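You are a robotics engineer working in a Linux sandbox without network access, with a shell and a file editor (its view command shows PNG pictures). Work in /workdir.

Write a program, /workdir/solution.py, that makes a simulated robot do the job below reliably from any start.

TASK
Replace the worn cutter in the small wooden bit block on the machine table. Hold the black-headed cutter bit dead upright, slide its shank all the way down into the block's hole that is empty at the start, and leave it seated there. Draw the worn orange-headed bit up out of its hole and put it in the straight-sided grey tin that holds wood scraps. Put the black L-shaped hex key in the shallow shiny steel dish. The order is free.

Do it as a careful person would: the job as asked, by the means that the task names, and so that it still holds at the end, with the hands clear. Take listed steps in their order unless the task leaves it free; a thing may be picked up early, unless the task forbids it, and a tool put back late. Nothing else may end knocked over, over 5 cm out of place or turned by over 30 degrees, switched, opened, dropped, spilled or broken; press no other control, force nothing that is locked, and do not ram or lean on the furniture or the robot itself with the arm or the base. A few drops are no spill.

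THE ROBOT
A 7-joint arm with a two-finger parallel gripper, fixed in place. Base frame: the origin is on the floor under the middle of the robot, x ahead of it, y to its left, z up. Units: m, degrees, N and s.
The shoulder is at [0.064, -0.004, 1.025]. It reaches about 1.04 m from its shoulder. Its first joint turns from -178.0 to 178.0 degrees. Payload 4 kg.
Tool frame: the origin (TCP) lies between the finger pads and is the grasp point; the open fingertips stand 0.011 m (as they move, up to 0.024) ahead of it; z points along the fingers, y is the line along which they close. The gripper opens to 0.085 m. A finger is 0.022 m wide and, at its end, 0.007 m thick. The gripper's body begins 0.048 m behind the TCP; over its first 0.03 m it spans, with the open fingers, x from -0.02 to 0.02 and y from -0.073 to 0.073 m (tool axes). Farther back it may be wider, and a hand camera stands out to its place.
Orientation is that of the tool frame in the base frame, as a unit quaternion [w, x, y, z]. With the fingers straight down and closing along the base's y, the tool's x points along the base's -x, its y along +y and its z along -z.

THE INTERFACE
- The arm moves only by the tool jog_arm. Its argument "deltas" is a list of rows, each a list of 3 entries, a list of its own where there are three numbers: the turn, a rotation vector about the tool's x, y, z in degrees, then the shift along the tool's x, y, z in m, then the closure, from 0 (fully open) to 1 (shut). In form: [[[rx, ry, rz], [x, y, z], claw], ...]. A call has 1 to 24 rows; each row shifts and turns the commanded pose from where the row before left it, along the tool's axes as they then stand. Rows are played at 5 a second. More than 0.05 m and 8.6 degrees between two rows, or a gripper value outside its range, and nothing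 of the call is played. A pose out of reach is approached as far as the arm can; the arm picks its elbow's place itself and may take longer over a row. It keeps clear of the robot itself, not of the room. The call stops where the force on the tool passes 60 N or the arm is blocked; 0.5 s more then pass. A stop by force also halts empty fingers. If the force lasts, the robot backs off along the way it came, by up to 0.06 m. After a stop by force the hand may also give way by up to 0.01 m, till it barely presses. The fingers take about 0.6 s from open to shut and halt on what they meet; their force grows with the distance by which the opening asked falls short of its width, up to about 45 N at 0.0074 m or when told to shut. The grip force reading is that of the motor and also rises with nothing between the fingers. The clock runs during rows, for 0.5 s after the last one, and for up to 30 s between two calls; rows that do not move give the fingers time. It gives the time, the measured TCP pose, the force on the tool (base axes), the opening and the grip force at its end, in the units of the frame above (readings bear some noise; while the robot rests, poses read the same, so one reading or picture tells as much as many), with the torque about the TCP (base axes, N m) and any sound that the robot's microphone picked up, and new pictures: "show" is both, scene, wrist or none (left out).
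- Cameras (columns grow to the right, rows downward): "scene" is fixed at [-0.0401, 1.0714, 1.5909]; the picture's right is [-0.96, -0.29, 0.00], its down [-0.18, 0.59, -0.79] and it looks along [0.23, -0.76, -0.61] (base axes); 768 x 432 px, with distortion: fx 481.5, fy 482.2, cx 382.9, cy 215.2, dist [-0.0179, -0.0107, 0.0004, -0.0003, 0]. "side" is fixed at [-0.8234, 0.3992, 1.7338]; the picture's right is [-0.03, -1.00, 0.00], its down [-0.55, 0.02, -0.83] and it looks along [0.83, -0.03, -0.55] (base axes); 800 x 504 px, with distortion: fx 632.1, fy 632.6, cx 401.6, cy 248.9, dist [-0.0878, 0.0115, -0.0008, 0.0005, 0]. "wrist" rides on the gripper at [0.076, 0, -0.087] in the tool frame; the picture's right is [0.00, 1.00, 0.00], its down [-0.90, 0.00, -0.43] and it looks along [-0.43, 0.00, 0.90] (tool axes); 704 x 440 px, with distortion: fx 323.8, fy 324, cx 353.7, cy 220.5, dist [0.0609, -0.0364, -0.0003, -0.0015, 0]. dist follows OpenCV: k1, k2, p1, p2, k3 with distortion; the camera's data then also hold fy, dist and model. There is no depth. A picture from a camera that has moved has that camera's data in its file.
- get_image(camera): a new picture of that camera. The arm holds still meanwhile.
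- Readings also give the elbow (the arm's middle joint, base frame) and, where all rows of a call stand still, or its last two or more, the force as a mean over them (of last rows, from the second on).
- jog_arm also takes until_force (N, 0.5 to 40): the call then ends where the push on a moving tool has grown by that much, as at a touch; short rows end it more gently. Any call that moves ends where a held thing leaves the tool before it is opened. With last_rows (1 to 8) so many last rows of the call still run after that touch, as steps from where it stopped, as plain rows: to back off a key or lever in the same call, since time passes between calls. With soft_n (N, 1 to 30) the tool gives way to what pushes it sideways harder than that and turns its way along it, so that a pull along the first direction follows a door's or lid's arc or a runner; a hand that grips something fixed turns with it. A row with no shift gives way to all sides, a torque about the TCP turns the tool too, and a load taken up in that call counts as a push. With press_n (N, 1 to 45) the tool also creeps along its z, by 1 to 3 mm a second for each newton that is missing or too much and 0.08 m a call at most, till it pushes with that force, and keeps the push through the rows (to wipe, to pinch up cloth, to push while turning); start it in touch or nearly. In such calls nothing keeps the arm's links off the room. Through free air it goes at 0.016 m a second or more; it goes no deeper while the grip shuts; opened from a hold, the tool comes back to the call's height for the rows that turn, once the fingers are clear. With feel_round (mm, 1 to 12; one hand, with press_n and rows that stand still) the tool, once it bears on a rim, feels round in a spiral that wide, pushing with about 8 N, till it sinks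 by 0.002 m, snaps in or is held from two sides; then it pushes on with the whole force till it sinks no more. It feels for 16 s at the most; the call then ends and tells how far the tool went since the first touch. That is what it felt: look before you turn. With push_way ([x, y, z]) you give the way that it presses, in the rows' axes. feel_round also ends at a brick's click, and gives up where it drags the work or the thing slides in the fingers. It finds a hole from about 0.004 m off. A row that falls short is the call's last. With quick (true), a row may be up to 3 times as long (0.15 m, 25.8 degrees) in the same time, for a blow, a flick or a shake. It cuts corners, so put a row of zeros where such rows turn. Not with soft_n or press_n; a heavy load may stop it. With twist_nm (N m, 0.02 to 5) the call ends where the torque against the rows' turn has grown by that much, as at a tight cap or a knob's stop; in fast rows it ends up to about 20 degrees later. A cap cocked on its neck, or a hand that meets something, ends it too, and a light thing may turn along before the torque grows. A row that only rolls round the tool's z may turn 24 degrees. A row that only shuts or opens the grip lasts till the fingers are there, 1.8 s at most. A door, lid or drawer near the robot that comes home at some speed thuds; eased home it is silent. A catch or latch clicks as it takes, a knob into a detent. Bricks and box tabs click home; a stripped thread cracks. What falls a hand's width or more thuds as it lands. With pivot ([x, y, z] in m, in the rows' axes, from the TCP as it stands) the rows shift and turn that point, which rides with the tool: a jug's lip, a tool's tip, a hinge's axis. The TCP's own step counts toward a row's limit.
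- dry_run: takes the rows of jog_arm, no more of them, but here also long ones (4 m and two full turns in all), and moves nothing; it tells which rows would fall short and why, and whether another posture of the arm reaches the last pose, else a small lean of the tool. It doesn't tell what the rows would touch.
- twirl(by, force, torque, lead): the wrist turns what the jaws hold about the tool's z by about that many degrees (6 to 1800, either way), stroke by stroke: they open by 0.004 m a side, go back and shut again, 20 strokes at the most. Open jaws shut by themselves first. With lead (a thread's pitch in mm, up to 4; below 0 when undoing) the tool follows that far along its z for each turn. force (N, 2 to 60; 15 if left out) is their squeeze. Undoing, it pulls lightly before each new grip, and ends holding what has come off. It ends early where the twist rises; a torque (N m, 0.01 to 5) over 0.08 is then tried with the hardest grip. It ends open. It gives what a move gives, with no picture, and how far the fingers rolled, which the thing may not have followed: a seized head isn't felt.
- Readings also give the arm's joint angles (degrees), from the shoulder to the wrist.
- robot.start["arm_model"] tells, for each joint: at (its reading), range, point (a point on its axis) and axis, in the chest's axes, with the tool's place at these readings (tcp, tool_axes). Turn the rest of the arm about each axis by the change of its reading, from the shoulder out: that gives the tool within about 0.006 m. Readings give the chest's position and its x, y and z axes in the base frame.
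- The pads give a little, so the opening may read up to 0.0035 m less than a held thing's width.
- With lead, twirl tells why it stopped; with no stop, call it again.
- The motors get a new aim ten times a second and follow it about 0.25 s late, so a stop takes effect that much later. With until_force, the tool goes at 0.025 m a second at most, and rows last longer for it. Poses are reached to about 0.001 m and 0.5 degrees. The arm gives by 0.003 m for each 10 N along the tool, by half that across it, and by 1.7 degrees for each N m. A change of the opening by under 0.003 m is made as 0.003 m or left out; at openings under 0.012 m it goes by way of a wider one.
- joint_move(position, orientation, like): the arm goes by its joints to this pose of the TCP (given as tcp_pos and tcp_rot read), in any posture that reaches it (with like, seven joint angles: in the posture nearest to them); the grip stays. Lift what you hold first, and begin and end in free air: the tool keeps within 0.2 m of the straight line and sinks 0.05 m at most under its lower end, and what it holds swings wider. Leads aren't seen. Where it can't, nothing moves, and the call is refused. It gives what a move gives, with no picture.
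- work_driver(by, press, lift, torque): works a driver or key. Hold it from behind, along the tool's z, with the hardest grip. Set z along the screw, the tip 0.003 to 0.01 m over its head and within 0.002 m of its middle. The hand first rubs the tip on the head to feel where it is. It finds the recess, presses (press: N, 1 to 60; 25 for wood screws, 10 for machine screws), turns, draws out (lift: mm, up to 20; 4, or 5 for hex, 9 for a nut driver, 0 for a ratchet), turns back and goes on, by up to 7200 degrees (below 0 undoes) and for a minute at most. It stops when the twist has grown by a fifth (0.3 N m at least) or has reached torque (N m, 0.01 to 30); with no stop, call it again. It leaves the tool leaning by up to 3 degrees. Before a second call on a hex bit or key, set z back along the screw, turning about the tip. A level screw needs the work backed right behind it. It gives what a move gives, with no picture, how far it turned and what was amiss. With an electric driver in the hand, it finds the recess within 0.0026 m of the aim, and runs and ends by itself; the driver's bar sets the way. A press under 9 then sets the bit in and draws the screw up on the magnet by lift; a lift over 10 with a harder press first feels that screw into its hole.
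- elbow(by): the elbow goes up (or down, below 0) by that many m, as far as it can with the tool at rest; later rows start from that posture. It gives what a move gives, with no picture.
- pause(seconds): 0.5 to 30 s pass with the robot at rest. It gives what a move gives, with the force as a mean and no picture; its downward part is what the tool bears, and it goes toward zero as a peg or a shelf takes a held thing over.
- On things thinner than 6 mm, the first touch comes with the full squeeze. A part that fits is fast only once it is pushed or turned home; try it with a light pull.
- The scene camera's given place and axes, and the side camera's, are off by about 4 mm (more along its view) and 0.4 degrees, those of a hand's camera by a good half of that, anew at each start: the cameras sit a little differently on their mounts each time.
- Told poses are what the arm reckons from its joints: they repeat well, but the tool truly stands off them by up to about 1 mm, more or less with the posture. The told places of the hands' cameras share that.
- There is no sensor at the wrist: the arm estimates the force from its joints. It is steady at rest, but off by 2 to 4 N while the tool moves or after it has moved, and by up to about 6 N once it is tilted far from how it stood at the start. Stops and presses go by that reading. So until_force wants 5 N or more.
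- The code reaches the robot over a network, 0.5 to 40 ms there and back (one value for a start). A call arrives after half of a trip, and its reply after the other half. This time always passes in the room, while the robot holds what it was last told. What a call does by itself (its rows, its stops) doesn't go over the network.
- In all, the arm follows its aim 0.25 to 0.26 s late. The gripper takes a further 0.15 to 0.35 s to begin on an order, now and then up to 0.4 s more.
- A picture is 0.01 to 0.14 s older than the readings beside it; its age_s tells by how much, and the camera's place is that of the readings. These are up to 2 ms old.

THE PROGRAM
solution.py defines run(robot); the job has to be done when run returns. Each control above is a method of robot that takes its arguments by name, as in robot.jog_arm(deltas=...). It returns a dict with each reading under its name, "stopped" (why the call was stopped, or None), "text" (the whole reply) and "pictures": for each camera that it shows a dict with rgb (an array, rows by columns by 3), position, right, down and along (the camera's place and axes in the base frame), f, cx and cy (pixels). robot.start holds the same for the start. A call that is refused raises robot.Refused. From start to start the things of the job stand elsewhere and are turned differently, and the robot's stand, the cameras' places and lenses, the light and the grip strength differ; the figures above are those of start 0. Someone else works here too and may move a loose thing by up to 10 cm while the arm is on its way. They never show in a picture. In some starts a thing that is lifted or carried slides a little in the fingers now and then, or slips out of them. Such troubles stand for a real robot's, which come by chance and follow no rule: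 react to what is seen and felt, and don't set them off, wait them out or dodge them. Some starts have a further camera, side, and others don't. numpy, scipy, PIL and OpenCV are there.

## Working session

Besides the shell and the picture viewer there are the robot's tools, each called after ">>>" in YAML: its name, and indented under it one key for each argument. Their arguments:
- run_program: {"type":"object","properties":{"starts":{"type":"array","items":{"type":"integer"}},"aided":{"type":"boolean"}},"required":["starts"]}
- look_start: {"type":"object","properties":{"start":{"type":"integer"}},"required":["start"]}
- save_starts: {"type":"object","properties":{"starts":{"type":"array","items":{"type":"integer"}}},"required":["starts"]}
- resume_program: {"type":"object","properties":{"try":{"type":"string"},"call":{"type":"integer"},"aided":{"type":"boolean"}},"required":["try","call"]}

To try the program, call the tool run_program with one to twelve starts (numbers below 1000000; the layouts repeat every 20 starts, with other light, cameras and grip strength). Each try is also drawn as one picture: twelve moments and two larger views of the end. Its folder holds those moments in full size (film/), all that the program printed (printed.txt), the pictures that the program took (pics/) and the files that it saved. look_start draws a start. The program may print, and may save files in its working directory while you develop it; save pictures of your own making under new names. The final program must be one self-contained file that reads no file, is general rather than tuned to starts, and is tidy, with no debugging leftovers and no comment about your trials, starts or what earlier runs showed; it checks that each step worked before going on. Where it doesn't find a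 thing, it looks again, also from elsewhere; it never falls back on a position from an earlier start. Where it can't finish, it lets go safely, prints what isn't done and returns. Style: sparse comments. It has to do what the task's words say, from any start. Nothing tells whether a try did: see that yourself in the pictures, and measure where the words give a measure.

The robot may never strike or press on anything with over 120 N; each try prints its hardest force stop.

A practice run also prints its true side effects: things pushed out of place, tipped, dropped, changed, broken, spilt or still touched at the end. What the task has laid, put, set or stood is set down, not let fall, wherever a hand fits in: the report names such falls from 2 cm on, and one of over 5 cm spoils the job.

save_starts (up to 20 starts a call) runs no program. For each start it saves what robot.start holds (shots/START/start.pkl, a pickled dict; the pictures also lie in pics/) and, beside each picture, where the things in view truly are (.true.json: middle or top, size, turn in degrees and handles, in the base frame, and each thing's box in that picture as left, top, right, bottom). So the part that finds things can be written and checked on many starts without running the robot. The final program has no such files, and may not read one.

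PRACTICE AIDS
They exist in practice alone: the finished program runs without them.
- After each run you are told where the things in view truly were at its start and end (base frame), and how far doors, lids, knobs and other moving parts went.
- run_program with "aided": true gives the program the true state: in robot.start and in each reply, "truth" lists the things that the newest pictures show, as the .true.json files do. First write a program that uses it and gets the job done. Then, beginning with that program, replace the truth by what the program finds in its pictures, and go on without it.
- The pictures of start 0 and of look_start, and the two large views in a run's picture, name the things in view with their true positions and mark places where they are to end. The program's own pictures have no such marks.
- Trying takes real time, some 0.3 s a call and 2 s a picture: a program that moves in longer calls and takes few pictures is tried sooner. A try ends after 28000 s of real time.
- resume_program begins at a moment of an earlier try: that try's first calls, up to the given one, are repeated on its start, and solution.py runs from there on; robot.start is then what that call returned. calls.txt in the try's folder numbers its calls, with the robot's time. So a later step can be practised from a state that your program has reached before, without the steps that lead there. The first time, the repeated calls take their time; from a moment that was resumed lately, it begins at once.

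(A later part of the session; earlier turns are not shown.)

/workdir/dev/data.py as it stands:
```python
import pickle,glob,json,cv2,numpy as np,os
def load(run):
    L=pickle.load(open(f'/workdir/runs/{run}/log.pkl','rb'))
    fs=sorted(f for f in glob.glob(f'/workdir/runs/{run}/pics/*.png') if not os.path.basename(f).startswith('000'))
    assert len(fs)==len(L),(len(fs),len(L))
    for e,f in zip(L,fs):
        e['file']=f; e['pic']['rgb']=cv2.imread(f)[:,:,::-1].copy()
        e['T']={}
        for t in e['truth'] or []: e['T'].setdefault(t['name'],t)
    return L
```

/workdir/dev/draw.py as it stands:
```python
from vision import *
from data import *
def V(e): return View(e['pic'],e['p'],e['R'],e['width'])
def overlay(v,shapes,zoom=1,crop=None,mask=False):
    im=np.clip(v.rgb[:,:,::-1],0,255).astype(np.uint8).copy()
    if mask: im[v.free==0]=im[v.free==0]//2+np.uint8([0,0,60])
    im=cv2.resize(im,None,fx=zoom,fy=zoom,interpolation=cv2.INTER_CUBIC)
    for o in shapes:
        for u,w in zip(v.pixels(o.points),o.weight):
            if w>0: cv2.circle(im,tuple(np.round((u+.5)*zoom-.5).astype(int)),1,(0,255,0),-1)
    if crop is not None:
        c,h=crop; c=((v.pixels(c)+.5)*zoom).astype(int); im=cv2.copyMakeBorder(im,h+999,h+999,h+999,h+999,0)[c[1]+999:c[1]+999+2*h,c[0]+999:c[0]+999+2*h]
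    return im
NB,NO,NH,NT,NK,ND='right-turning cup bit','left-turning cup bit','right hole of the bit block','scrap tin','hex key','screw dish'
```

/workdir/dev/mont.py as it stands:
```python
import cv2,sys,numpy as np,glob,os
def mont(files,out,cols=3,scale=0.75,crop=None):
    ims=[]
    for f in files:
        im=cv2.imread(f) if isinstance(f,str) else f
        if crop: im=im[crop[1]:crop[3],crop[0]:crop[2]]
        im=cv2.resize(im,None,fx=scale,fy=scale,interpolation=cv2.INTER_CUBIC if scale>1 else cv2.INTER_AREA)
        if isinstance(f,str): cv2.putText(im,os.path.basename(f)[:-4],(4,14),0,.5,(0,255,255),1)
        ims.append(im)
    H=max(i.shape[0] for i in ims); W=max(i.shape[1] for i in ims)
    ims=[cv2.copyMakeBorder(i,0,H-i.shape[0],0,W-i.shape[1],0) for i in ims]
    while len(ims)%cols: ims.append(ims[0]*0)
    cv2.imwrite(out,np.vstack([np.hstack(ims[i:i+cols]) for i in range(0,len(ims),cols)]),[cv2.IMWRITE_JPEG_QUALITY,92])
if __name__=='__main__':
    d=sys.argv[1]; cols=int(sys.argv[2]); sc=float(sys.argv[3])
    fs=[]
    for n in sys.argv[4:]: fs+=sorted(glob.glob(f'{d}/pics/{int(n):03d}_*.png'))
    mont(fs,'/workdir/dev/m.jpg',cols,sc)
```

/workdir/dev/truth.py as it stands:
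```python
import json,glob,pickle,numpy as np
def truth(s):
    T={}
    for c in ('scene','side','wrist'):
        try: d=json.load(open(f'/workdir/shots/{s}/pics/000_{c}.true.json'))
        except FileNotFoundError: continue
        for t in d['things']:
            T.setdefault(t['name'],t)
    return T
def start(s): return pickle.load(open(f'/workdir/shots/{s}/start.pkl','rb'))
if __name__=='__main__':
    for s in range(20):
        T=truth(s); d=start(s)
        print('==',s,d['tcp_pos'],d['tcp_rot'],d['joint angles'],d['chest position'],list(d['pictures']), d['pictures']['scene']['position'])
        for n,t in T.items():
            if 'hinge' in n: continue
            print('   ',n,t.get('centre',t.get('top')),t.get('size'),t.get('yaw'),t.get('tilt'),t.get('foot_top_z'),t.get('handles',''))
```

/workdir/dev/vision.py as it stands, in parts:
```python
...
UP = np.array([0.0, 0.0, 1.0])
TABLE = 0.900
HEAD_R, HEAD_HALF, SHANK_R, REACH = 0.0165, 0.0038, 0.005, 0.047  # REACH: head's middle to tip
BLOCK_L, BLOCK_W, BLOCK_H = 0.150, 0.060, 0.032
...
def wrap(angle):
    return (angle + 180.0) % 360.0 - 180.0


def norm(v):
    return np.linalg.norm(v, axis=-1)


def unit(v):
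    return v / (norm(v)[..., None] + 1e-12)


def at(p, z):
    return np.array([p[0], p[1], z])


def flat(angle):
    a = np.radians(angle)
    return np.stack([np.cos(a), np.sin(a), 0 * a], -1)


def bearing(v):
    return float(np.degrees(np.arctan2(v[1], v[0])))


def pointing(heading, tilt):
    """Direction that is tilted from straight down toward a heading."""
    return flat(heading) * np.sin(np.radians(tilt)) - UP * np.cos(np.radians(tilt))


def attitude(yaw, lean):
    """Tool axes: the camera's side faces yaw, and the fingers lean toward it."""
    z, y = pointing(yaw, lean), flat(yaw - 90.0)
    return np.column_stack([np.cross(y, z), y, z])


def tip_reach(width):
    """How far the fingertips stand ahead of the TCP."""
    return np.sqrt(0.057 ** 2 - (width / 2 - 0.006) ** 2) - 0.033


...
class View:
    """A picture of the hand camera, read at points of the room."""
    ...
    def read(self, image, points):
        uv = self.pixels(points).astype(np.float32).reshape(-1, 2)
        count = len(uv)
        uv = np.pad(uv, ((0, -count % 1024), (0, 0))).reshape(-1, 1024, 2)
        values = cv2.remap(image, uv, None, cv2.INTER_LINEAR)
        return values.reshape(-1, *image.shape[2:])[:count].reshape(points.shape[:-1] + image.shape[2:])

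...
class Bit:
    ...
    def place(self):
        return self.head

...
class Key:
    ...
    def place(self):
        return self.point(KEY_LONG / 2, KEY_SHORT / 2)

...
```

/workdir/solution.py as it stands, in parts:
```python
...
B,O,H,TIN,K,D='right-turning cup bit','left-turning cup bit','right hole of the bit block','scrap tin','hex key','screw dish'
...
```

```bash
cd /workdir/dev; python3 - <<'E'
import truth,numpy as np
for s in range(20):
    T=truth.truth(s); d=truth.start(s)
    def g(n):
        t=T.get(n)
        if not t: return 'none'
        c=t.get('centre',t.get('top')); return f"({c[0]:.2f},{c[1]:.2f}) r{np.hypot(c[0]-.064,c[1]):.2f} a{np.degrees(np.arctan2(c[1],c[0])):.0f}"
    print(s,'yaw',T['right hole of the bit block']['yaw'] if 'right hole of the bit block' in T else None,'D',g('screw dish'),'K',g('hex key'),'B',g('right-turning cup bit'),'H',g('right hole of the bit block'),'T',g('scrap tin'), 'tcp',d['tcp_pos'][:2], len(d['pictures']))
E
cat t2.py t3.py
```

```text
0 yaw -45.0 D (0.46,0.21) r0.45 a24 K (0.48,0.41) r0.58 a40 B (0.34,0.42) r0.51 a51 H (0.23,0.50) r0.53 a65 T (0.05,0.65) r0.65 a86 tcp [0.2708, 0.2609] 3
1 yaw -45.0 D (0.49,0.17) r0.46 a19 K (0.45,0.38) r0.54 a41 B (0.39,0.31) r0.46 a39 H (0.29,0.45) r0.50 a57 T (0.06,0.69) r0.69 a85 tcp [0.1852, 0.3282] 3
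2 yaw -90.0 D (0.49,-0.11) r0.44 a-13 K (0.64,-0.04) r0.58 a-4 B (0.45,0.24) r0.45 a28 H (0.52,0.23) r0.51 a23 T (0.51,0.62) r0.77 a51 tcp [0.3511, -0.1349] 3
3 yaw -90.0 D (0.39,-0.26) r0.42 a-34 K (0.45,0.03) r0.38 a4 B (0.36,0.12) r0.32 a18 H (0.37,0.21) r0.37 a30 T (0.43,0.56) r0.67 a52 tcp [0.3345, 0.1724] 3
4 yaw -90.0 D (0.44,-0.21) r0.43 a-25 K (0.46,0.07) r0.40 a9 B (0.46,-0.01) r0.40 a-1 H (0.47,0.17) r0.44 a20 T (0.41,0.37) r0.51 a42 tcp [0.3496, 0.139] 3
5 yaw -90.0 D (0.45,-0.15) r0.41 a-18 K (0.39,0.17) r0.37 a24 B (0.51,0.18) r0.48 a19 H (0.42,0.31) r0.47 a36 T (0.40,0.53) r0.62 a53 tcp [0.2358, 0.2939] 3
6 yaw -90.0 D (0.41,-0.21) r0.40 a-28 K (0.36,0.00) r0.30 a0 B (0.42,0.03) r0.36 a4 H (0.42,0.16) r0.39 a20 T (0.37,0.44) r0.54 a50 tcp [0.3729, 0.0502] 3
7 yaw -45.0 D (0.50,0.13) r0.45 a15 K (0.34,0.39) r0.48 a49 B (0.33,0.27) r0.38 a39 H (0.23,0.43) r0.46 a62 T (0.12,0.60) r0.60 a78 tcp [0.0853, 0.3658] 3
8 yaw -45.0 D (0.52,0.24) r0.51 a25 K (0.32,0.41) r0.48 a52 B (0.39,0.45) r0.55 a49 H (0.20,0.50) r0.51 a68 T (0.09,0.67) r0.67 a82 tcp [0.4156, 0.1967] 3
9 yaw -45.0 D (0.51,0.13) r0.47 a14 K (0.44,0.32) r0.50 a36 B (0.20,0.32) r0.35 a57 H (0.22,0.44) r0.47 a63 T (0.00,0.65) r0.65 a90 tcp [-0.0763, 0.3682] 3
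10 yaw -90.0 D (0.40,-0.16) r0.37 a-22 K (0.46,0.15) r0.42 a18 B (0.27,0.06) r0.21 a12 H (0.37,0.21) r0.37 a29 T (0.41,0.47) r0.59 a49 tcp [0.3714, 0.255] 3
11 yaw -45.0 D (0.50,0.19) r0.48 a20 K (0.36,0.28) r0.40 a38 B (0.38,0.42) r0.53 a48 H (0.24,0.43) r0.46 a61 T (0.05,0.69) r0.69 a86 tcp [0.2558, 0.2759] 3
12 yaw -45.0 D (0.59,0.23) r0.57 a21 K (0.50,0.33) r0.54 a34 B (0.45,0.53) r0.66 a49 H (0.30,0.51) r0.56 a59 T (0.10,0.69) r0.69 a82 tcp [0.3451, 0.3033] 3
13 yaw -45.0 D (0.61,0.25) r0.60 a22 K (0.31,0.36) r0.43 a49 B (0.53,0.36) r0.59 a34 H (0.33,0.48) r0.55 a55 T (0.23,0.68) r0.70 a71 tcp [0.1129, 0.3582] 3
14 yaw -90.0 D (0.38,-0.25) r0.40 a-33 K (0.38,-0.06) r0.32 a-8 B (0.35,0.06) r0.30 a10 H (0.36,0.21) r0.36 a31 T (0.39,0.47) r0.57 a50 tcp [0.3543, 0.1232] 3
15 yaw -90.0 D (0.37,-0.19) r0.36 a-27 K (0.35,0.01) r0.29 a1 B (0.41,0.16) r0.38 a21 H (0.39,0.26) r0.41 a34 T (0.35,0.57) r0.64 a58 tcp [0.375, 0.0275] 3
16 yaw -90.0 D (0.52,-0.21) r0.51 a-22 K (0.37,0.01) r0.31 a1 B (0.54,0.05) r0.48 a6 H (0.47,0.16) r0.44 a19 T (0.50,0.37) r0.57 a36 tcp [0.3313, 0.1781] 3
17 yaw -90.0 D (0.40,-0.26) r0.43 a-33 K (0.35,-0.02) r0.29 a-3 B (0.44,0.20) r0.42 a24 H (0.36,0.21) r0.36 a30 T (0.39,0.45) r0.55 a49 tcp [0.3575, -0.1171] 3
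18 yaw -90.0 D (0.50,-0.26) r0.51 a-28 K (0.49,-0.09) r0.43 a-10 B (0.58,-0.03) r0.51 a-3 H (0.47,0.12) r0.42 a15 T (0.53,0.47) r0.66 a42 tcp [0.239, 0.2908] 3
19 yaw -90.0 D (0.42,-0.15) r0.39 a-20 K (0.39,0.06) r0.33 a9 B (0.46,0.11) r0.41 a14 H (0.39,0.26) r0.41 a34 T (0.35,0.47) r0.55 a54 tcp [0.2017, 0.3173] 3
from draw import *; from mont import mont
np.set_printoptions(precision=1,suppress=True)
ims=[]
for run in ('005_start1','005_start2','005_start3','005_start4'):
    L=load(run)
    b=np.array(L[5]['T'].get(NB,L[6]['T'].get(NB))['centre'])
    vs=[V(e) for e in L if e['tag']=='survey']
    near=sorted([v for v in vs if v.sees(b[None])[0]],key=lambda v:v.grain(b))[:3]
    bit=fit_bit(near,BLACK,Bit(at(b,.947),-UP),[.005,.005,.003,.3,.3])
    print(run,(bit.head-at(b,.947))*1000,bit.score,[match([v],lambda v:bit.shape(v,BLACK)) for v in near])
    for v in (near*3)[:2]: ims.append(overlay(v,[bit.shape(v,BLACK)],5,(bit.head,130)))
    for tag in ('bit','pregrip','inhand'):
        e=[e for e in L if e['tag']==tag][0]; v=V(e); c=np.array(e['T'][NB]['centre'])+[0,0,.02]
        if tag=='inhand' and run=='005_start3': ims.append(ims[0]*0); continue
        bit=fit_bit([v],BLACK,Bit(c,-UP),[.005,.005,.003,.3,.3],spans=(.005,.003,.002,.001,.001))
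        print('   ',tag,(bit.head-c)*1000,round(bit.score,2))
        ims.append(overlay(v,[bit.shape(v,BLACK)],3 if tag=='bit' else 2,(bit.head+.005*bit.axis,130)))
mont(ims,'m.jpg',5,1)
from draw import *; from mont import mont
import vision as W
np.set_printoptions(precision=2,suppress=True)
ims=[]
def dims(vs,bit,free,spans=(.003,.002,.001,.001,.001)):
    across=flat(bearing(bit.axis)+90); along=np.cross(across,bit.axis)
    def sh(x,v):
        W.HEAD_R,W.HEAD_HALF,W.SHANK_R,W.REACH=x[5:]
        return Bit(x[:3],unit(bit.axis+np.radians(x[3])*across+np.radians(x[4])*along)).shape(v,BLACK)
    x=fit(vs,sh,[*bit.head,0,0,.0165,.0038,.005,.047],[.005,.005,.003,*free,.001,.002,.001,.003],spans)
    for v in vs[:4]: ims.append(overlay(v,[sh(x,v)],int(round(v.grain(x[:3])/.00017)),(x[:3]+.018*bit.axis,170)))
    b=Bit(x[:3],unit(bit.axis+np.radians(x[3])*across+np.radians(x[4])*along))
    print(x[2]*1000,b.tip[2]*1000,b.tilt,x[5:]*1000)
    W.HEAD_R,W.HEAD_HALF,W.SHANK_R,W.REACH=.0165,.0038,.005,.047
L=load('007_start7'); vs=[V(e) for e in L if e['tag']=='fallen']
b=find_bit(vs[:3],(.312,.285),.08,BLACK); print(b,b.tilt); dims(vs[:3]+[V(e) for e in L if e['tag']=='released'][:0],b,[10,10])
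L=load('007_start5'); vs=[V(e) for e in L if e['tag']=='fallen']
b=find_bit(vs,(.463,.156),.08,BLACK); print(b,b.tilt); dims(vs,b,[10,10])
for run in ('005_start1','005_start2','005_start4'):
    L=load(run); vs=[V(e) for e in L if e['tag'] in('block','bit','pregrip')]
    b=np.array(L[7]['T'][NB]['centre']); b=fit_bit(vs,BLACK,Bit(at(b,.948),-UP),[.005,.005,.003,.3,.3],spans=(.005,.003))
    dims(vs,b,[.3,.3]); bl=find_block([V(e) for e in L if e['tag'] in('block','inhand')],L[5]['T'][NH]['top'],.1); print('  block z',bl.place[2]*1000)
mont(ims[:8],'m.jpg',4,1)
```

View /workdir/start0/pics/000_side.png

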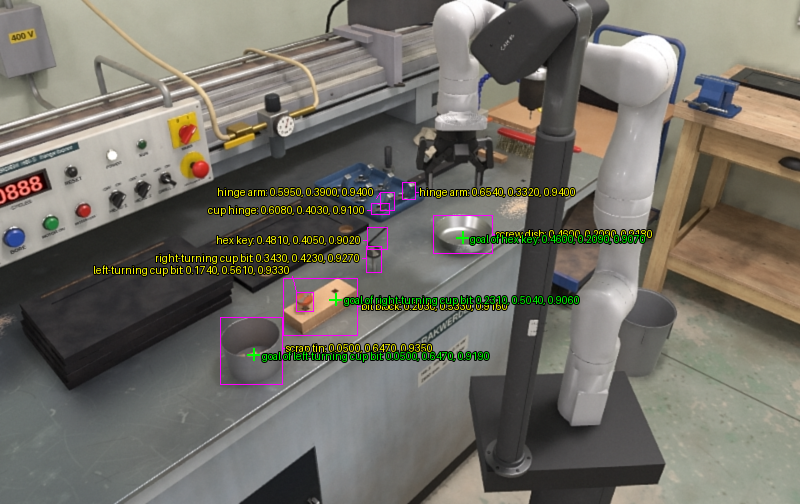

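```bash
cd /workdir; python3 dev/mont.py runs/005_start3 3 0.7 1 2 3 4 5 6 7 8 9 10 11 12; python3 -c "
import sys; sys.path.insert(0,'dev')
from data import *
print([(i+1,e['tag']) for i,e in enumerate(load('005_start3'))])"
```

```text
[(1, 'survey'), (2, 'survey'), (3, 'survey'), (4, 'survey'), (5, 'survey'), (6, 'block'), (7, 'bit'), (8, 'bit'), (9, 'pregrip'), (10, 'gripped'), (11, 'inhand'), (12, 'inhand'), (13, 'inserted'), (14, 'seated'), (15, 'orange'), (16, 'orange gripped'), (17, 'tin'), (18, 'in tin'), (19, 'key'), (20, 'key'), (21, 'key gripped'), (22, 'dish'), (23, 'in dish')]
```

View /workdir/dev/m.jpg

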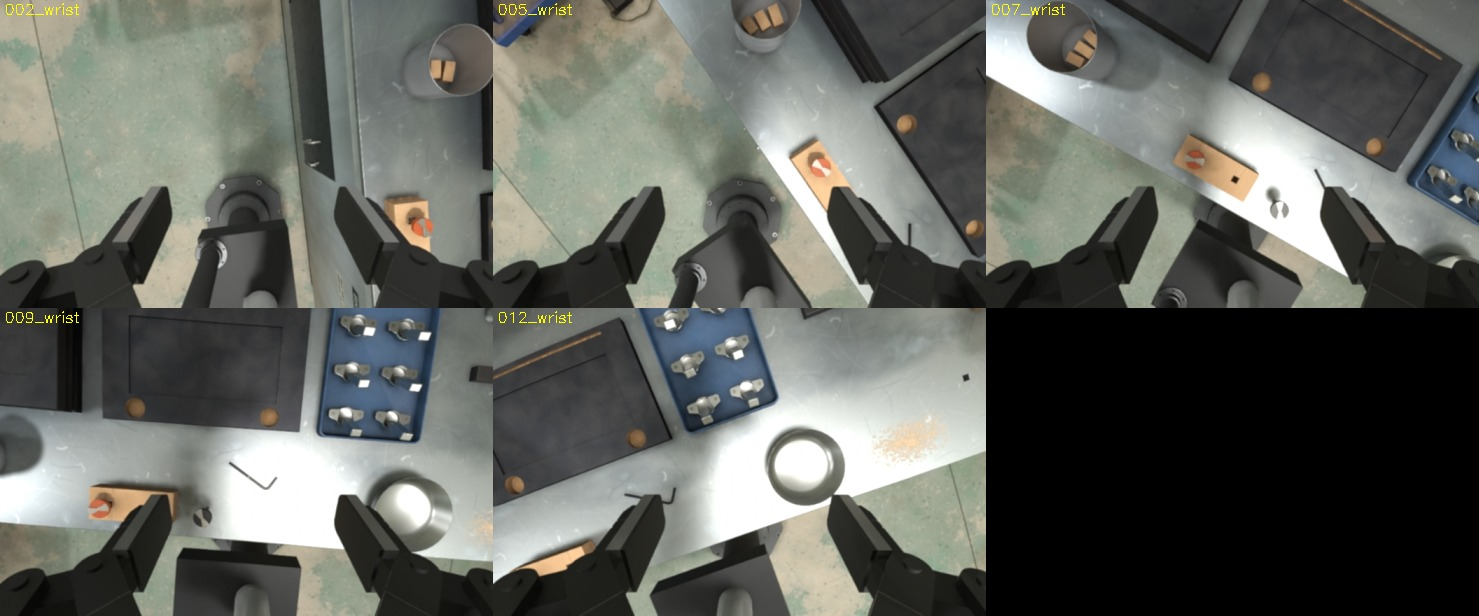

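```bash
cd /workdir; tail -22 runs/007_start7/log.txt | cut -c1-230; python3 - <<'E'
import sys; sys.path.insert(0,'dev')
import truth,pprint
d=truth.start(0); pprint.pprint(d['arm_model'],width=200); print(d.keys()); print(d['text'][:1500])
E
cat dev/m.py | head -40; grep -rn -i "dry" runs/*/printed.txt | head
```

```text
go [0.2313 0.4295 0.958 ] 45 0 err [-0.2 -0.6 29.2] [-0.2 -0.2 -0.1] stopped in row 5: the force on the tool changed by as much a [80.2, 24.0, 17.7, 87.9, -7.3, 69.4, -16.5] [-0.7, -1.4, 2.1] 0.0324 60.3 
   moved right-turning cup bit [0.234, 0.431, 0.959] -139.0 6
   moved right-turning cup bit [0.235, 0.437, 0.947] -141.0 13
go [0.2305 0.433  1.    ] 45 0 err [ 0.2  0.2 -0.2] [-0.  0.  0.]  [79.1, 23.9, 16.2, 85.4, -6.9, 72.0, -17.3] [-1.1, -0.6, -0.3] 0.0324 74.2 
go [0.232 0.433 0.992] 45 0 err [ 0.4 -0.5  0. ] [ 0.3 -0.2 -0.2]  [79.0, 23.8, 16.1, 87.0, -6.8, 69.8, -17.1] [-1.4, -0.6, 0.2] 0.0324 75.1 
go [0.232 0.433 0.97 ] 45 0 err [ 0.1  0.5 16.3] [-0.  -0.3  0.3] stopped in row 5: the force on the tool changed by as much a [78.9, 24.3, 15.7, 87.3, -6.6, 69.2, -16.8] [-0.7, -0.1, -0.6] 0.0324 76.6 
go [0.2392 0.4406 0.9863] 45 0 err [-0.5 -0.5  0.3] [-0.1  0.4  0.1]  [77.8, 25.5, 15.5, 85.3, -7.3, 70.2, -15.8] [-1.7, -0.5, 1.7] 0.0324 78.2 
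   moved right-turning cup bit [0.243, 0.444, 0.959] -140.0 14
go [0.238  0.44   0.9866] 45 0 err [0.8 0.1 0. ] [0.  0.1 0. ]  [77.8, 25.6, 15.6, 85.2, -7.3, 70.3, -15.9] [-1.0, -1.0, 1.1] 0.0324 79.1 
go [0.2388 0.4401 1.02  ] 45 0 err [-0.5  0.2 -0.4] [ 0.2  0.1 -0. ]  [77.7, 24.2, 15.4, 81.1, -6.7, 75.7, -16.5] [-0.9, -0.8, -0.3] 0.0324 81.0 
go [0.334 0.27  1.02 ] 135 0 err [-1.  -0.5  0.9] [-0.2 -0.3 -0.5]  [47.1, 12.0, 2.9, 97.7, -0.2, 70.3, 90.3] [-1.6, -0.2, -0.3] 0.0324 84.5 
go [0.334 0.27  0.98 ] 135 55 err [ 0.3  0.3 -0.4] [0.1 0.  0.6]  [13.9, 34.1, 3.9, 99.5, -44.1, 87.9, 144.6] [3.5, 1.4, 1.0] 0.0324 87.1 
   moved right-turning cup bit [0.317, 0.287, 0.968] -59.0 69
go [0.334 0.27  0.91 ] 135 55 err [ 0.3  0.6 13.3] [0.4 0.3 0.1] stopped in row 22: the force on the tool changed by as much  [12.9, 40.0, 2.7, 102.3, -44.9, 81.5, 150.2] [3.7, 0.9, 1.5] 0.0324 92.0 
   moved right-turning cup bit [0.317, 0.288, 0.913] -64.0 72
grip 0.055 0.0552 0.1 [3.1, 0.6, 1.2] None 93.3
   moved right-turning cup bit [0.312, 0.285, 0.911] 5.0 76
go [0.3342 0.2707 1.05  ] 135 55 err [-0.3  0.   0.1] [ 0.1 -0.2  0.1]  [13.1, 27.9, 2.8, 94.8, -43.9, 95.1, 136.4] [3.1, -0.5, -1.1] 0.0552 95.3 
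go [0.312 0.285 1.05 ] 45 0 err [ 0.3 -0.3 -0.4] [0.1 0.  0. ]  [49.3, 10.4, 1.3, 94.2, -0.3, 75.4, -2.9] [-0.6, -1.9, 0.5] 0.0552 99.5 
go [0.352 0.285 1.05 ] 105 0 err [ 0.1  0.2 -0.1] [-0.2  0.1 -0.5]  [39.2, 14.6, -6.5, 89.0, 1.7, 76.9, 58.7] [-1.5, -0.6, 0.8] 0.0552 102.2 
go [0.312 0.325 1.05 ] -15 0 err [-0.7 -0.5 -0.4] [-0.1 -0.1  0.2]  [60.0, 14.3, 10.3, 89.3, -2.5, 76.6, -64.2] [-0.8, -0.8, 0.0] 0.0552 106.4 
go [0.312 0.285 1.2  ] 45 0 err [0.2 0.6 0. ] [ 0.3 -0.  -0.1]  [50.7, 10.0, 3.3, 67.1, -0.8, 102.7, -2.7] [0.2, -0.6, 0.0] 0.0552 109.1 
{'at': [49.16, 3.06, -1.82, 82.28, 0.13, 94.65, 129.14],
 'axis': [[0.0, 0.0, 1.0], [-0.7566, 0.6539, 0.0], [-0.0349, -0.0404, -0.9986], [-0.7769, 0.6296, 0.0017], [-0.6276, -0.7742, -0.0813], [-0.7768, 0.6298, -0.0005], [-0.0006, 0.0002, 1.0]],
 'point': [[0.06, 0.0, -0.1284], [0.0641, -0.0035, 0.0], [0.0762, 0.0008, 0.2101], [0.0786, 0.0133, 0.4202], [0.2045, 0.1787, 0.4371], [0.2708, 0.2608, 0.4458], [0.2708, 0.2609, 0.2783]],
 'range': [[-175.0, 175.0], [-126.0, 126.0], [-175.0, 175.0], [2.0, 145.0], [-175.0, 175.0], [-117.0, 117.0], [-175.0, 175.0]],
 'slides': [False, False, False, False, False, False, False],
 'tcp': [0.2709, 0.2609, 0.1363],
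 'tool_axes': [[-1.0, -0.0019, -0.0006], [-0.0019, 1.0, -0.0002], [0.0006, -0.0002, -1.0]]}
dict_keys(['stopped', 'text', 'time_s', 'tcp_pos', 'tcp_rot', 'contact_force', 'moment', 'width', 'gripper_force', 'joint angles', 'elbow', 'chest position', 'chest axes', 'pictures', 'arm_model'])
time_s: 0.0
tcp_pos: [0.2708, 0.2609, 1.1612]
tcp_rot: [0.0, -0.001, 1.0, 0.0]
contact_force: [0.0, 0.0, 0.0]
moment: [0.0, 0.0, 0.0]
width: 0.0851
gripper_force: 0.1
joint angles: [49.2, 3.1, -1.8, 82.3, 0.1, 94.7, 129.1]
elbow: [0.079, 0.0129, 1.4452]
chest position: [0.0001, -0.0, 1.0248]
chest axes: [[1.0, 0.0004, 0.0], [-0.0004, 1.0, 0.0], [0.0, 0.0, 1.0]]
import cv2,numpy as np,sys
from truth import *
for cam in ('scene','wrist','side'):
  for g in range(0,20,6):
    ims=[]
    for s in range(g,min(g+6,20)):
        im=start(s)['pictures'][cam]['rgb'][:,:,::-1].copy()
        im=cv2.resize(im,(768,int(768*im.shape[0]/im.shape[1])))
        im=cv2.copyMakeBorder(im,0,max(0,500-im.shape[0]),0,0,0)[:500]
        cv2.putText(im,str(s),(5,25),0,1,(0,255,255),2)
        ims.append(im)
    while len(ims)<6: ims.append(ims[0]*0)
    cv2.imwrite(f'/workdir/dev/{cam}_{g}.jpg',np.vstack([np.hstack(ims[i:i+2]) for i in (0,2,4)]))
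```

```bash
cd /workdir/dev; cat > ik.py <<'E'
from vision import *
S=np.array([.06,0,1.025])
def ik(p,yaw,lean):
    R=attitude(yaw,lean); w=p-.3095*R[:,2]-S; d=norm(w); a=bearing(w)
    c=(d*d-.42**2-.4**2)/(2*.42*.4)
    if abs(c)>1: return None
    j4=np.degrees(np.arccos(c))
    el=np.degrees(np.arctan2(w[2],norm(w[:2])))
    j2=90-el-np.degrees(np.arccos((.42**2+d*d-.4**2)/(2*.42*d)))
    f=pointing(a,180-j2-j4); n=flat(a+90)
    z=R[:,2]; j6=np.degrees(np.arccos(f@z)); b=unit(np.cross(f,z))
    j5=np.degrees(np.arctan2(np.cross(n,b)@f,n@b))
    j7=np.degrees(np.arctan2(np.cross(b,-R[:,1])@-z,b@-R[:,1]))
    return np.array([a,j2,j4,j5,j6,j7,d*100])
if __name__=='__main__':
    np.set_printoptions(precision=0,suppress=True)
    print(ik(np.array([.334,.27,.98]),135,55), ik(np.array([.352,.285,1.05]),105,0))
    for r in (.36,.45,.56):
        for lean in (76,):
            for h in range(0,181,15): print(r,lean,h,ik(np.array([.06+r,0,.958]),h,lean))
E
python3 ik.py
```

```text
[ 11.  22. 108.  43.  89. 140.  48.] [ 44.   2. 100.  -0.  78.  61.  53.]
0.36 76 0 [   0.   16.  172.  180.   84. -180.    6.]
0.36 76 15 [-48.  14. 166. 117.  76. 179.  10.]
0.36 76 30 [-56.  16. 155.  91.  76. 171.  18.]
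0.36 76 45 [-55.  21. 143.  76.  79. 164.  26.]
0.36 76 60 [-51.  26. 132.  65.  85. 159.  33.]
0.36 76 75 [-46.  31. 121.  56.  91. 156.  40.]
0.36 76 90 [-40.  36. 110.  49.  98. 154.  47.]
0.36 76 105 [-34.  41. 100.  42. 106. 154.  53.]
0.36 76 120 [-27.  45.  91.  35. 113. 156.  57.]
0.36 76 135 [-20.  49.  84.  28. 119. 159.  61.]
0.36 76 150 [-14.  51.  78.  19. 125. 165.  64.]
0.36 76 165 [ -7.  53.  74.  10. 128. 172.  65.]
0.36 76 180 [ -0.  54.  73.   0. 129. 180.  66.]
0.45 76 0 [   0.   15.  159.  180.   70. -180.   15.]
0.45 76 15 [-26.  16. 155. 137.  70. 174.  18.]
0.45 76 30 [-38.  20. 146. 108.  71. 166.  24.]
0.45 76 45 [-42.  25. 134.  88.  76. 158.  32.]
0.45 76 60 [-41.  30. 122.  74.  83. 153.  40.]
0.45 76 75 [-38.  36. 110.  63.  91. 149.  47.]
0.45 76 90 [-34.  42.  97.  55. 100. 147.  54.]
0.45 76 105 [-29.  48.  86.  48. 109. 146.  60.]
0.45 76 120 [-23.  53.  74.  41. 118. 148.  65.]
0.45 76 135 [-18.  58.  64.  34. 127. 151.  70.]
0.45 76 150 [-12.  62.  55.  25. 135. 157.  73.]
0.45 76 165 [ -6.  65.  50.  14. 140. 167.  74.]
0.45 76 180 [ -0.  66.  48.   0. 142. 180.  75.]
0.56 76 0 [   0.   21.  143.  180.   60. -180.   26.]
0.56 76 15 [-16.  22. 140. 145.  61. 170.  28.]
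0.56 76 30 [-27.  26. 132. 116.  65. 159.  34.]
0.56 76 45 [-31.  31. 120.  95.  71. 151.  41.]
0.56 76 60 [-32.  37. 107.  80.  80. 144.  49.]
0.56 76 75 [-31.  44.  93.  69.  90. 139.  56.]
0.56 76 90 [-28.  51.  78.  61. 101. 136.  64.]
0.56 76 105 [-24.  59.  63.  55. 114. 134.  70.]
0.56 76 120 [-20.  67.  45.  51. 126. 133.  76.]
0.56 76 135 [-15.  77.  25.  49. 141. 130.  80.]
0.56 76 150 None
0.56 76 165 None
0.56 76 180 None
```

```bash
cd /workdir/dev
python3 - <<'E'
import re
s=open('vision.py').read()
s=s.replace("HEAD_R, HEAD_HALF, SHANK_R, REACH = 0.0165, 0.0038, 0.005, 0.047  # REACH: head's middle to tip","HEAD_R, HEAD_HALF, SHANK_R, REACH = 0.0163, 0.0032, 0.0049, 0.0488  # REACH: head's middle to tip")
a=s.index('def attitude(yaw, lean):'); b=s.index('def tip_reach')
s=s[:a]+'''def attitude(yaw, lean=0.0, roll=0.0):
    """Tool axes: the camera's side faces yaw, the fingers lean toward it and roll to its left."""
    return Rotation.from_euler("ZXY", [yaw, roll, -lean], degrees=True).as_matrix() * [1, -1, -1]


def angles_of(axes):
    yaw, roll, pitch = Rotation.from_matrix(axes * [1, -1, -1]).as_euler("ZXY", degrees=True)
    return np.array([yaw, -pitch, roll])


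'''+s[b:]
open('vision.py','w').write(s)
E
cat > arm.py <<'E'


# ---------------------------------------------------------------- the arm

class Trouble(Exception):
    """A step went wrong and has to be begun again."""


def azimuth(place):
    return bearing(place - SHOULDER)


def stretch(place, angles):
    """Distance from the shoulder to the wrist."""
    return norm(place - WRIST * attitude(*angles)[:, 2] - SHOULDER)


def reachable(place, angles):
    twist = abs(wrap(angles[0] - azimuth(place)))
    if angles[1] > STEEP:
        return 0.35 < stretch(place, angles) < 0.58 and 40 < twist < 110
    return 0.33 < stretch(place, angles) < 0.78 and twist < 168


class Arm:
    def __init__(self, robot):
        self.robot = robot
        self.note(robot.start)
        self.claw = float(np.clip(1 - self.width / SPAN, 0, 1))

    def note(self, reply):
        w, x, y, z = reply["tcp_rot"]
        self.place, self.axes = np.array(reply["tcp_pos"]), Rotation.from_quat([x, y, z, w]).as_matrix()
        self.angles, self.width = angles_of(self.axes), reply["width"]
        self.twist = reply["joint angles"][6]

    def play(self, rows, **options):
        for i in range(0, len(rows), 24):
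            try:
                reply = self.robot.jog_arm(deltas=rows[i:i + 24], **options)
            except self.robot.Refused as refusal:
                raise Trouble(f"a move was refused: {refusal}")
            self.note(reply)
            if reply["stopped"]:
                return reply["stopped"]
        return None

    def rows(self, place, angles, step, eased):
        turn = np.array(angles) - self.angles
        turn[0] = wrap(turn[0])
        twist = self.twist + turn[0] - wrap(azimuth(place) - azimuth(self.place))
        if abs(twist) > 180 and max(angles[1], self.angles[1]) <= STEEP:
            turn[0] -= 360 * np.sign(twist)
        speeds = np.ones(int(max(norm(place - self.place) / step, norm(turn) / 8)) + 1)
        if eased and len(speeds) > 1:
            speeds = np.convolve(speeds, [0.3, 0.4, 0.3])
        rows, axes = [], self.axes
        for share, done in zip(speeds / speeds.sum(), speeds.cumsum() / speeds.sum()):
            after = attitude(*(self.angles + done * turn))
            rows.append([Rotation.from_matrix(axes.T @ after).as_rotvec(degrees=True).tolist(),
                         (share * (place - self.place) @ axes).tolist(), self.claw])
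            axes = after
        return rows

    def go(self, place, angles=None, step=0.04, within=0.006):
        """Moves along a straight line, and corrects until the tool stands that near to its aim."""
        angles = self.angles if angles is None else angles
        for _ in range(4):
            stopped = self.play(self.rows(place, angles, step, True) + [[[0, 0, 0], [0, 0, 0], self.claw]])
            if stopped:
                raise Trouble(stopped)
            askew = Rotation.from_matrix(self.axes.T @ attitude(*angles)).magnitude()
            if norm(place - self.place) < within and askew < 0.03:
                return
        if norm(place - self.place) > 0.006 or askew > 0.05:
            raise Trouble("a pose is out of reach")

    def feel(self, place, step=0.002, force=6.0):
        """Moves gently toward a place; tells whether it touched something on the way."""
        stopped = self.play(self.rows(place, self.angles, step, False), until_force=force)
        if stopped and "force" not in stopped:
            raise Trouble(stopped)
        return bool(stopped)

    def rise(self, z, step=0.04):
        if self.place[2] < z - 0.002:
            self.go(at(self.place, z), step=step)

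    def grip(self, opening):
        claw = float(np.clip(1 - opening / SPAN, 0, 1))
        if claw != self.claw:
            self.claw = claw
            self.play([[[0, 0, 0], [0, 0, 0], claw]])

    def holds(self):
        return self.claw == 1 and self.width > 0.002

    def look(self):
        picture = self.robot.get_image(camera="wrist")["pictures"]["wrist"]
        return View(picture, self.place, self.axes, self.width)
E
python3 - <<'E'
s=open('/workdir/dev/vision.py').read()
s=s.replace('''TABLE = 0.900
''','''SHOULDER, WRIST, SPAN = np.array([0.06, 0.0, 1.025]), 0.31, 0.085  # WRIST: its distance behind the TCP
STEEP = 40.0  # beyond this lean the hand can only lie across the arm's plane
TABLE = 0.900
''')
open('/workdir/dev/vision.py','w').write(s)
E
cat > hooks.py <<'E'


# ======== development hooks
import pickle, time, traceback
LOG = open('log.txt', 'w')
np.set_printoptions(precision=4, suppress=True, linewidth=200)
def say(*a): print(*a, file=LOG, flush=True)
SHOTS, TRUTH, CALLS = [], {}, [0]
class Spy:
    def __init__(s, robot):
        s.r, s.start, s.Refused, s.last = robot, robot.start, robot.Refused, robot.start
        s.seen(robot.start)
    def seen(s, r):
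        for t in r.get('truth') or []:
            o = TRUTH.get(t['name'])
            if o and 'centre' in t and not any(w in t['name'] for w in ('scrap block', 'hinge', 'panel')) and np.abs(np.subtract(o['centre'], t['centre'])).max() > .002:
                say('      truth', t['name'], t['centre'], t.get('yaw'), t.get('tilt'))
            TRUTH[t['name']] = t
    def jog_arm(s, **k):
        CALLS[0] += 1
        r = s.last = s.r.jog_arm(**k)
        w, x, y, z = r['tcp_rot']
        say(f"  #{CALLS[0]} t{r['time_s']:.0f} n{len(k['deltas'])}{'F' if 'until_force' in k else ''}", np.round(r['tcp_pos'], 4), np.round(angles_of(Rotation.from_quat([x, y, z, w]).as_matrix()), 1), 'w', r['width'], 'j', np.round(r['joint angles']).astype(int), 'F', r['contact_force'], (r['stopped'] or '')[:70], r.get('sound') or '')
        return r
    def get_image(s, **k):
        import sys
        CALLS[0] += 1
        r = s.r.get_image(**k)
        f = sys._getframe(2); names = []
        while f and f.f_code.co_name != 'run':
            names.append(f.f_code.co_name); f = f.f_back
        w, x, y, z = s.last['tcp_rot']
        SHOTS.append(dict(tag='<'.join(names), call=CALLS[0], pic={a: b for a, b in r['pictures'][k['camera']].items() if a != 'rgb'}, truth=r.get('truth'), p=np.array(s.last['tcp_pos']), R=Rotation.from_quat([x, y, z, w]).as_matrix(), width=s.last['width']))
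        say(f'  #{CALLS[0]} look[{len(SHOTS) - 1}]', SHOTS[-1]['tag'])
        s.seen(r)
        pickle.dump(SHOTS, open('log.pkl', 'wb'))
        return r
E
cat > exp1.py <<'E'

def run(robot):
    arm = Arm(Spy(robot))
    def survey():
        A=[-25,0,25,50,75]; B=[85,52,19,-14]
        if azimuth(arm.place)>30: A,B=A[::-1],B[::-1]
        for r,z,lean,ring in ((.42,1.22,12,A),(.50,1.24,34,B)):
            for a in ring:
                arm.go(at(r*flat(a),z),(a,lean,0)); arm.look()
    survey()
    for name,lean in (('scrap tin',20),('screw dish',0),('hex key',0),('right-turning cup bit',0)):
        t=TRUTH.get(name)
        if not t: continue
        c=at(t['centre'],.91); ang=(azimuth(c),lean if norm(c-SHOULDER)>.6 else 0,0)
        try:
            arm.go(c-.19*attitude(*ang)[:,2],ang); arm.look()
        except Trouble as e: print(name,e)
E
cat vision.py arm.py hooks.py exp1.py > ../solution.py; python3 -c "
from vision import *
print(attitude(30,20,0).round(3), angles_of(attitude(30,76,5)), pointing(30,20), attitude(0,0,10)[:,2])"
```

```text
[[ 0.814  0.5    0.296]
 [ 0.47  -0.866  0.171]
 [ 0.342 -0.    -0.94 ]] [30. 76.  5.] [ 0.29619813  0.17101007 -0.93969262] [-0.          0.17364818 -0.98480775]
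```

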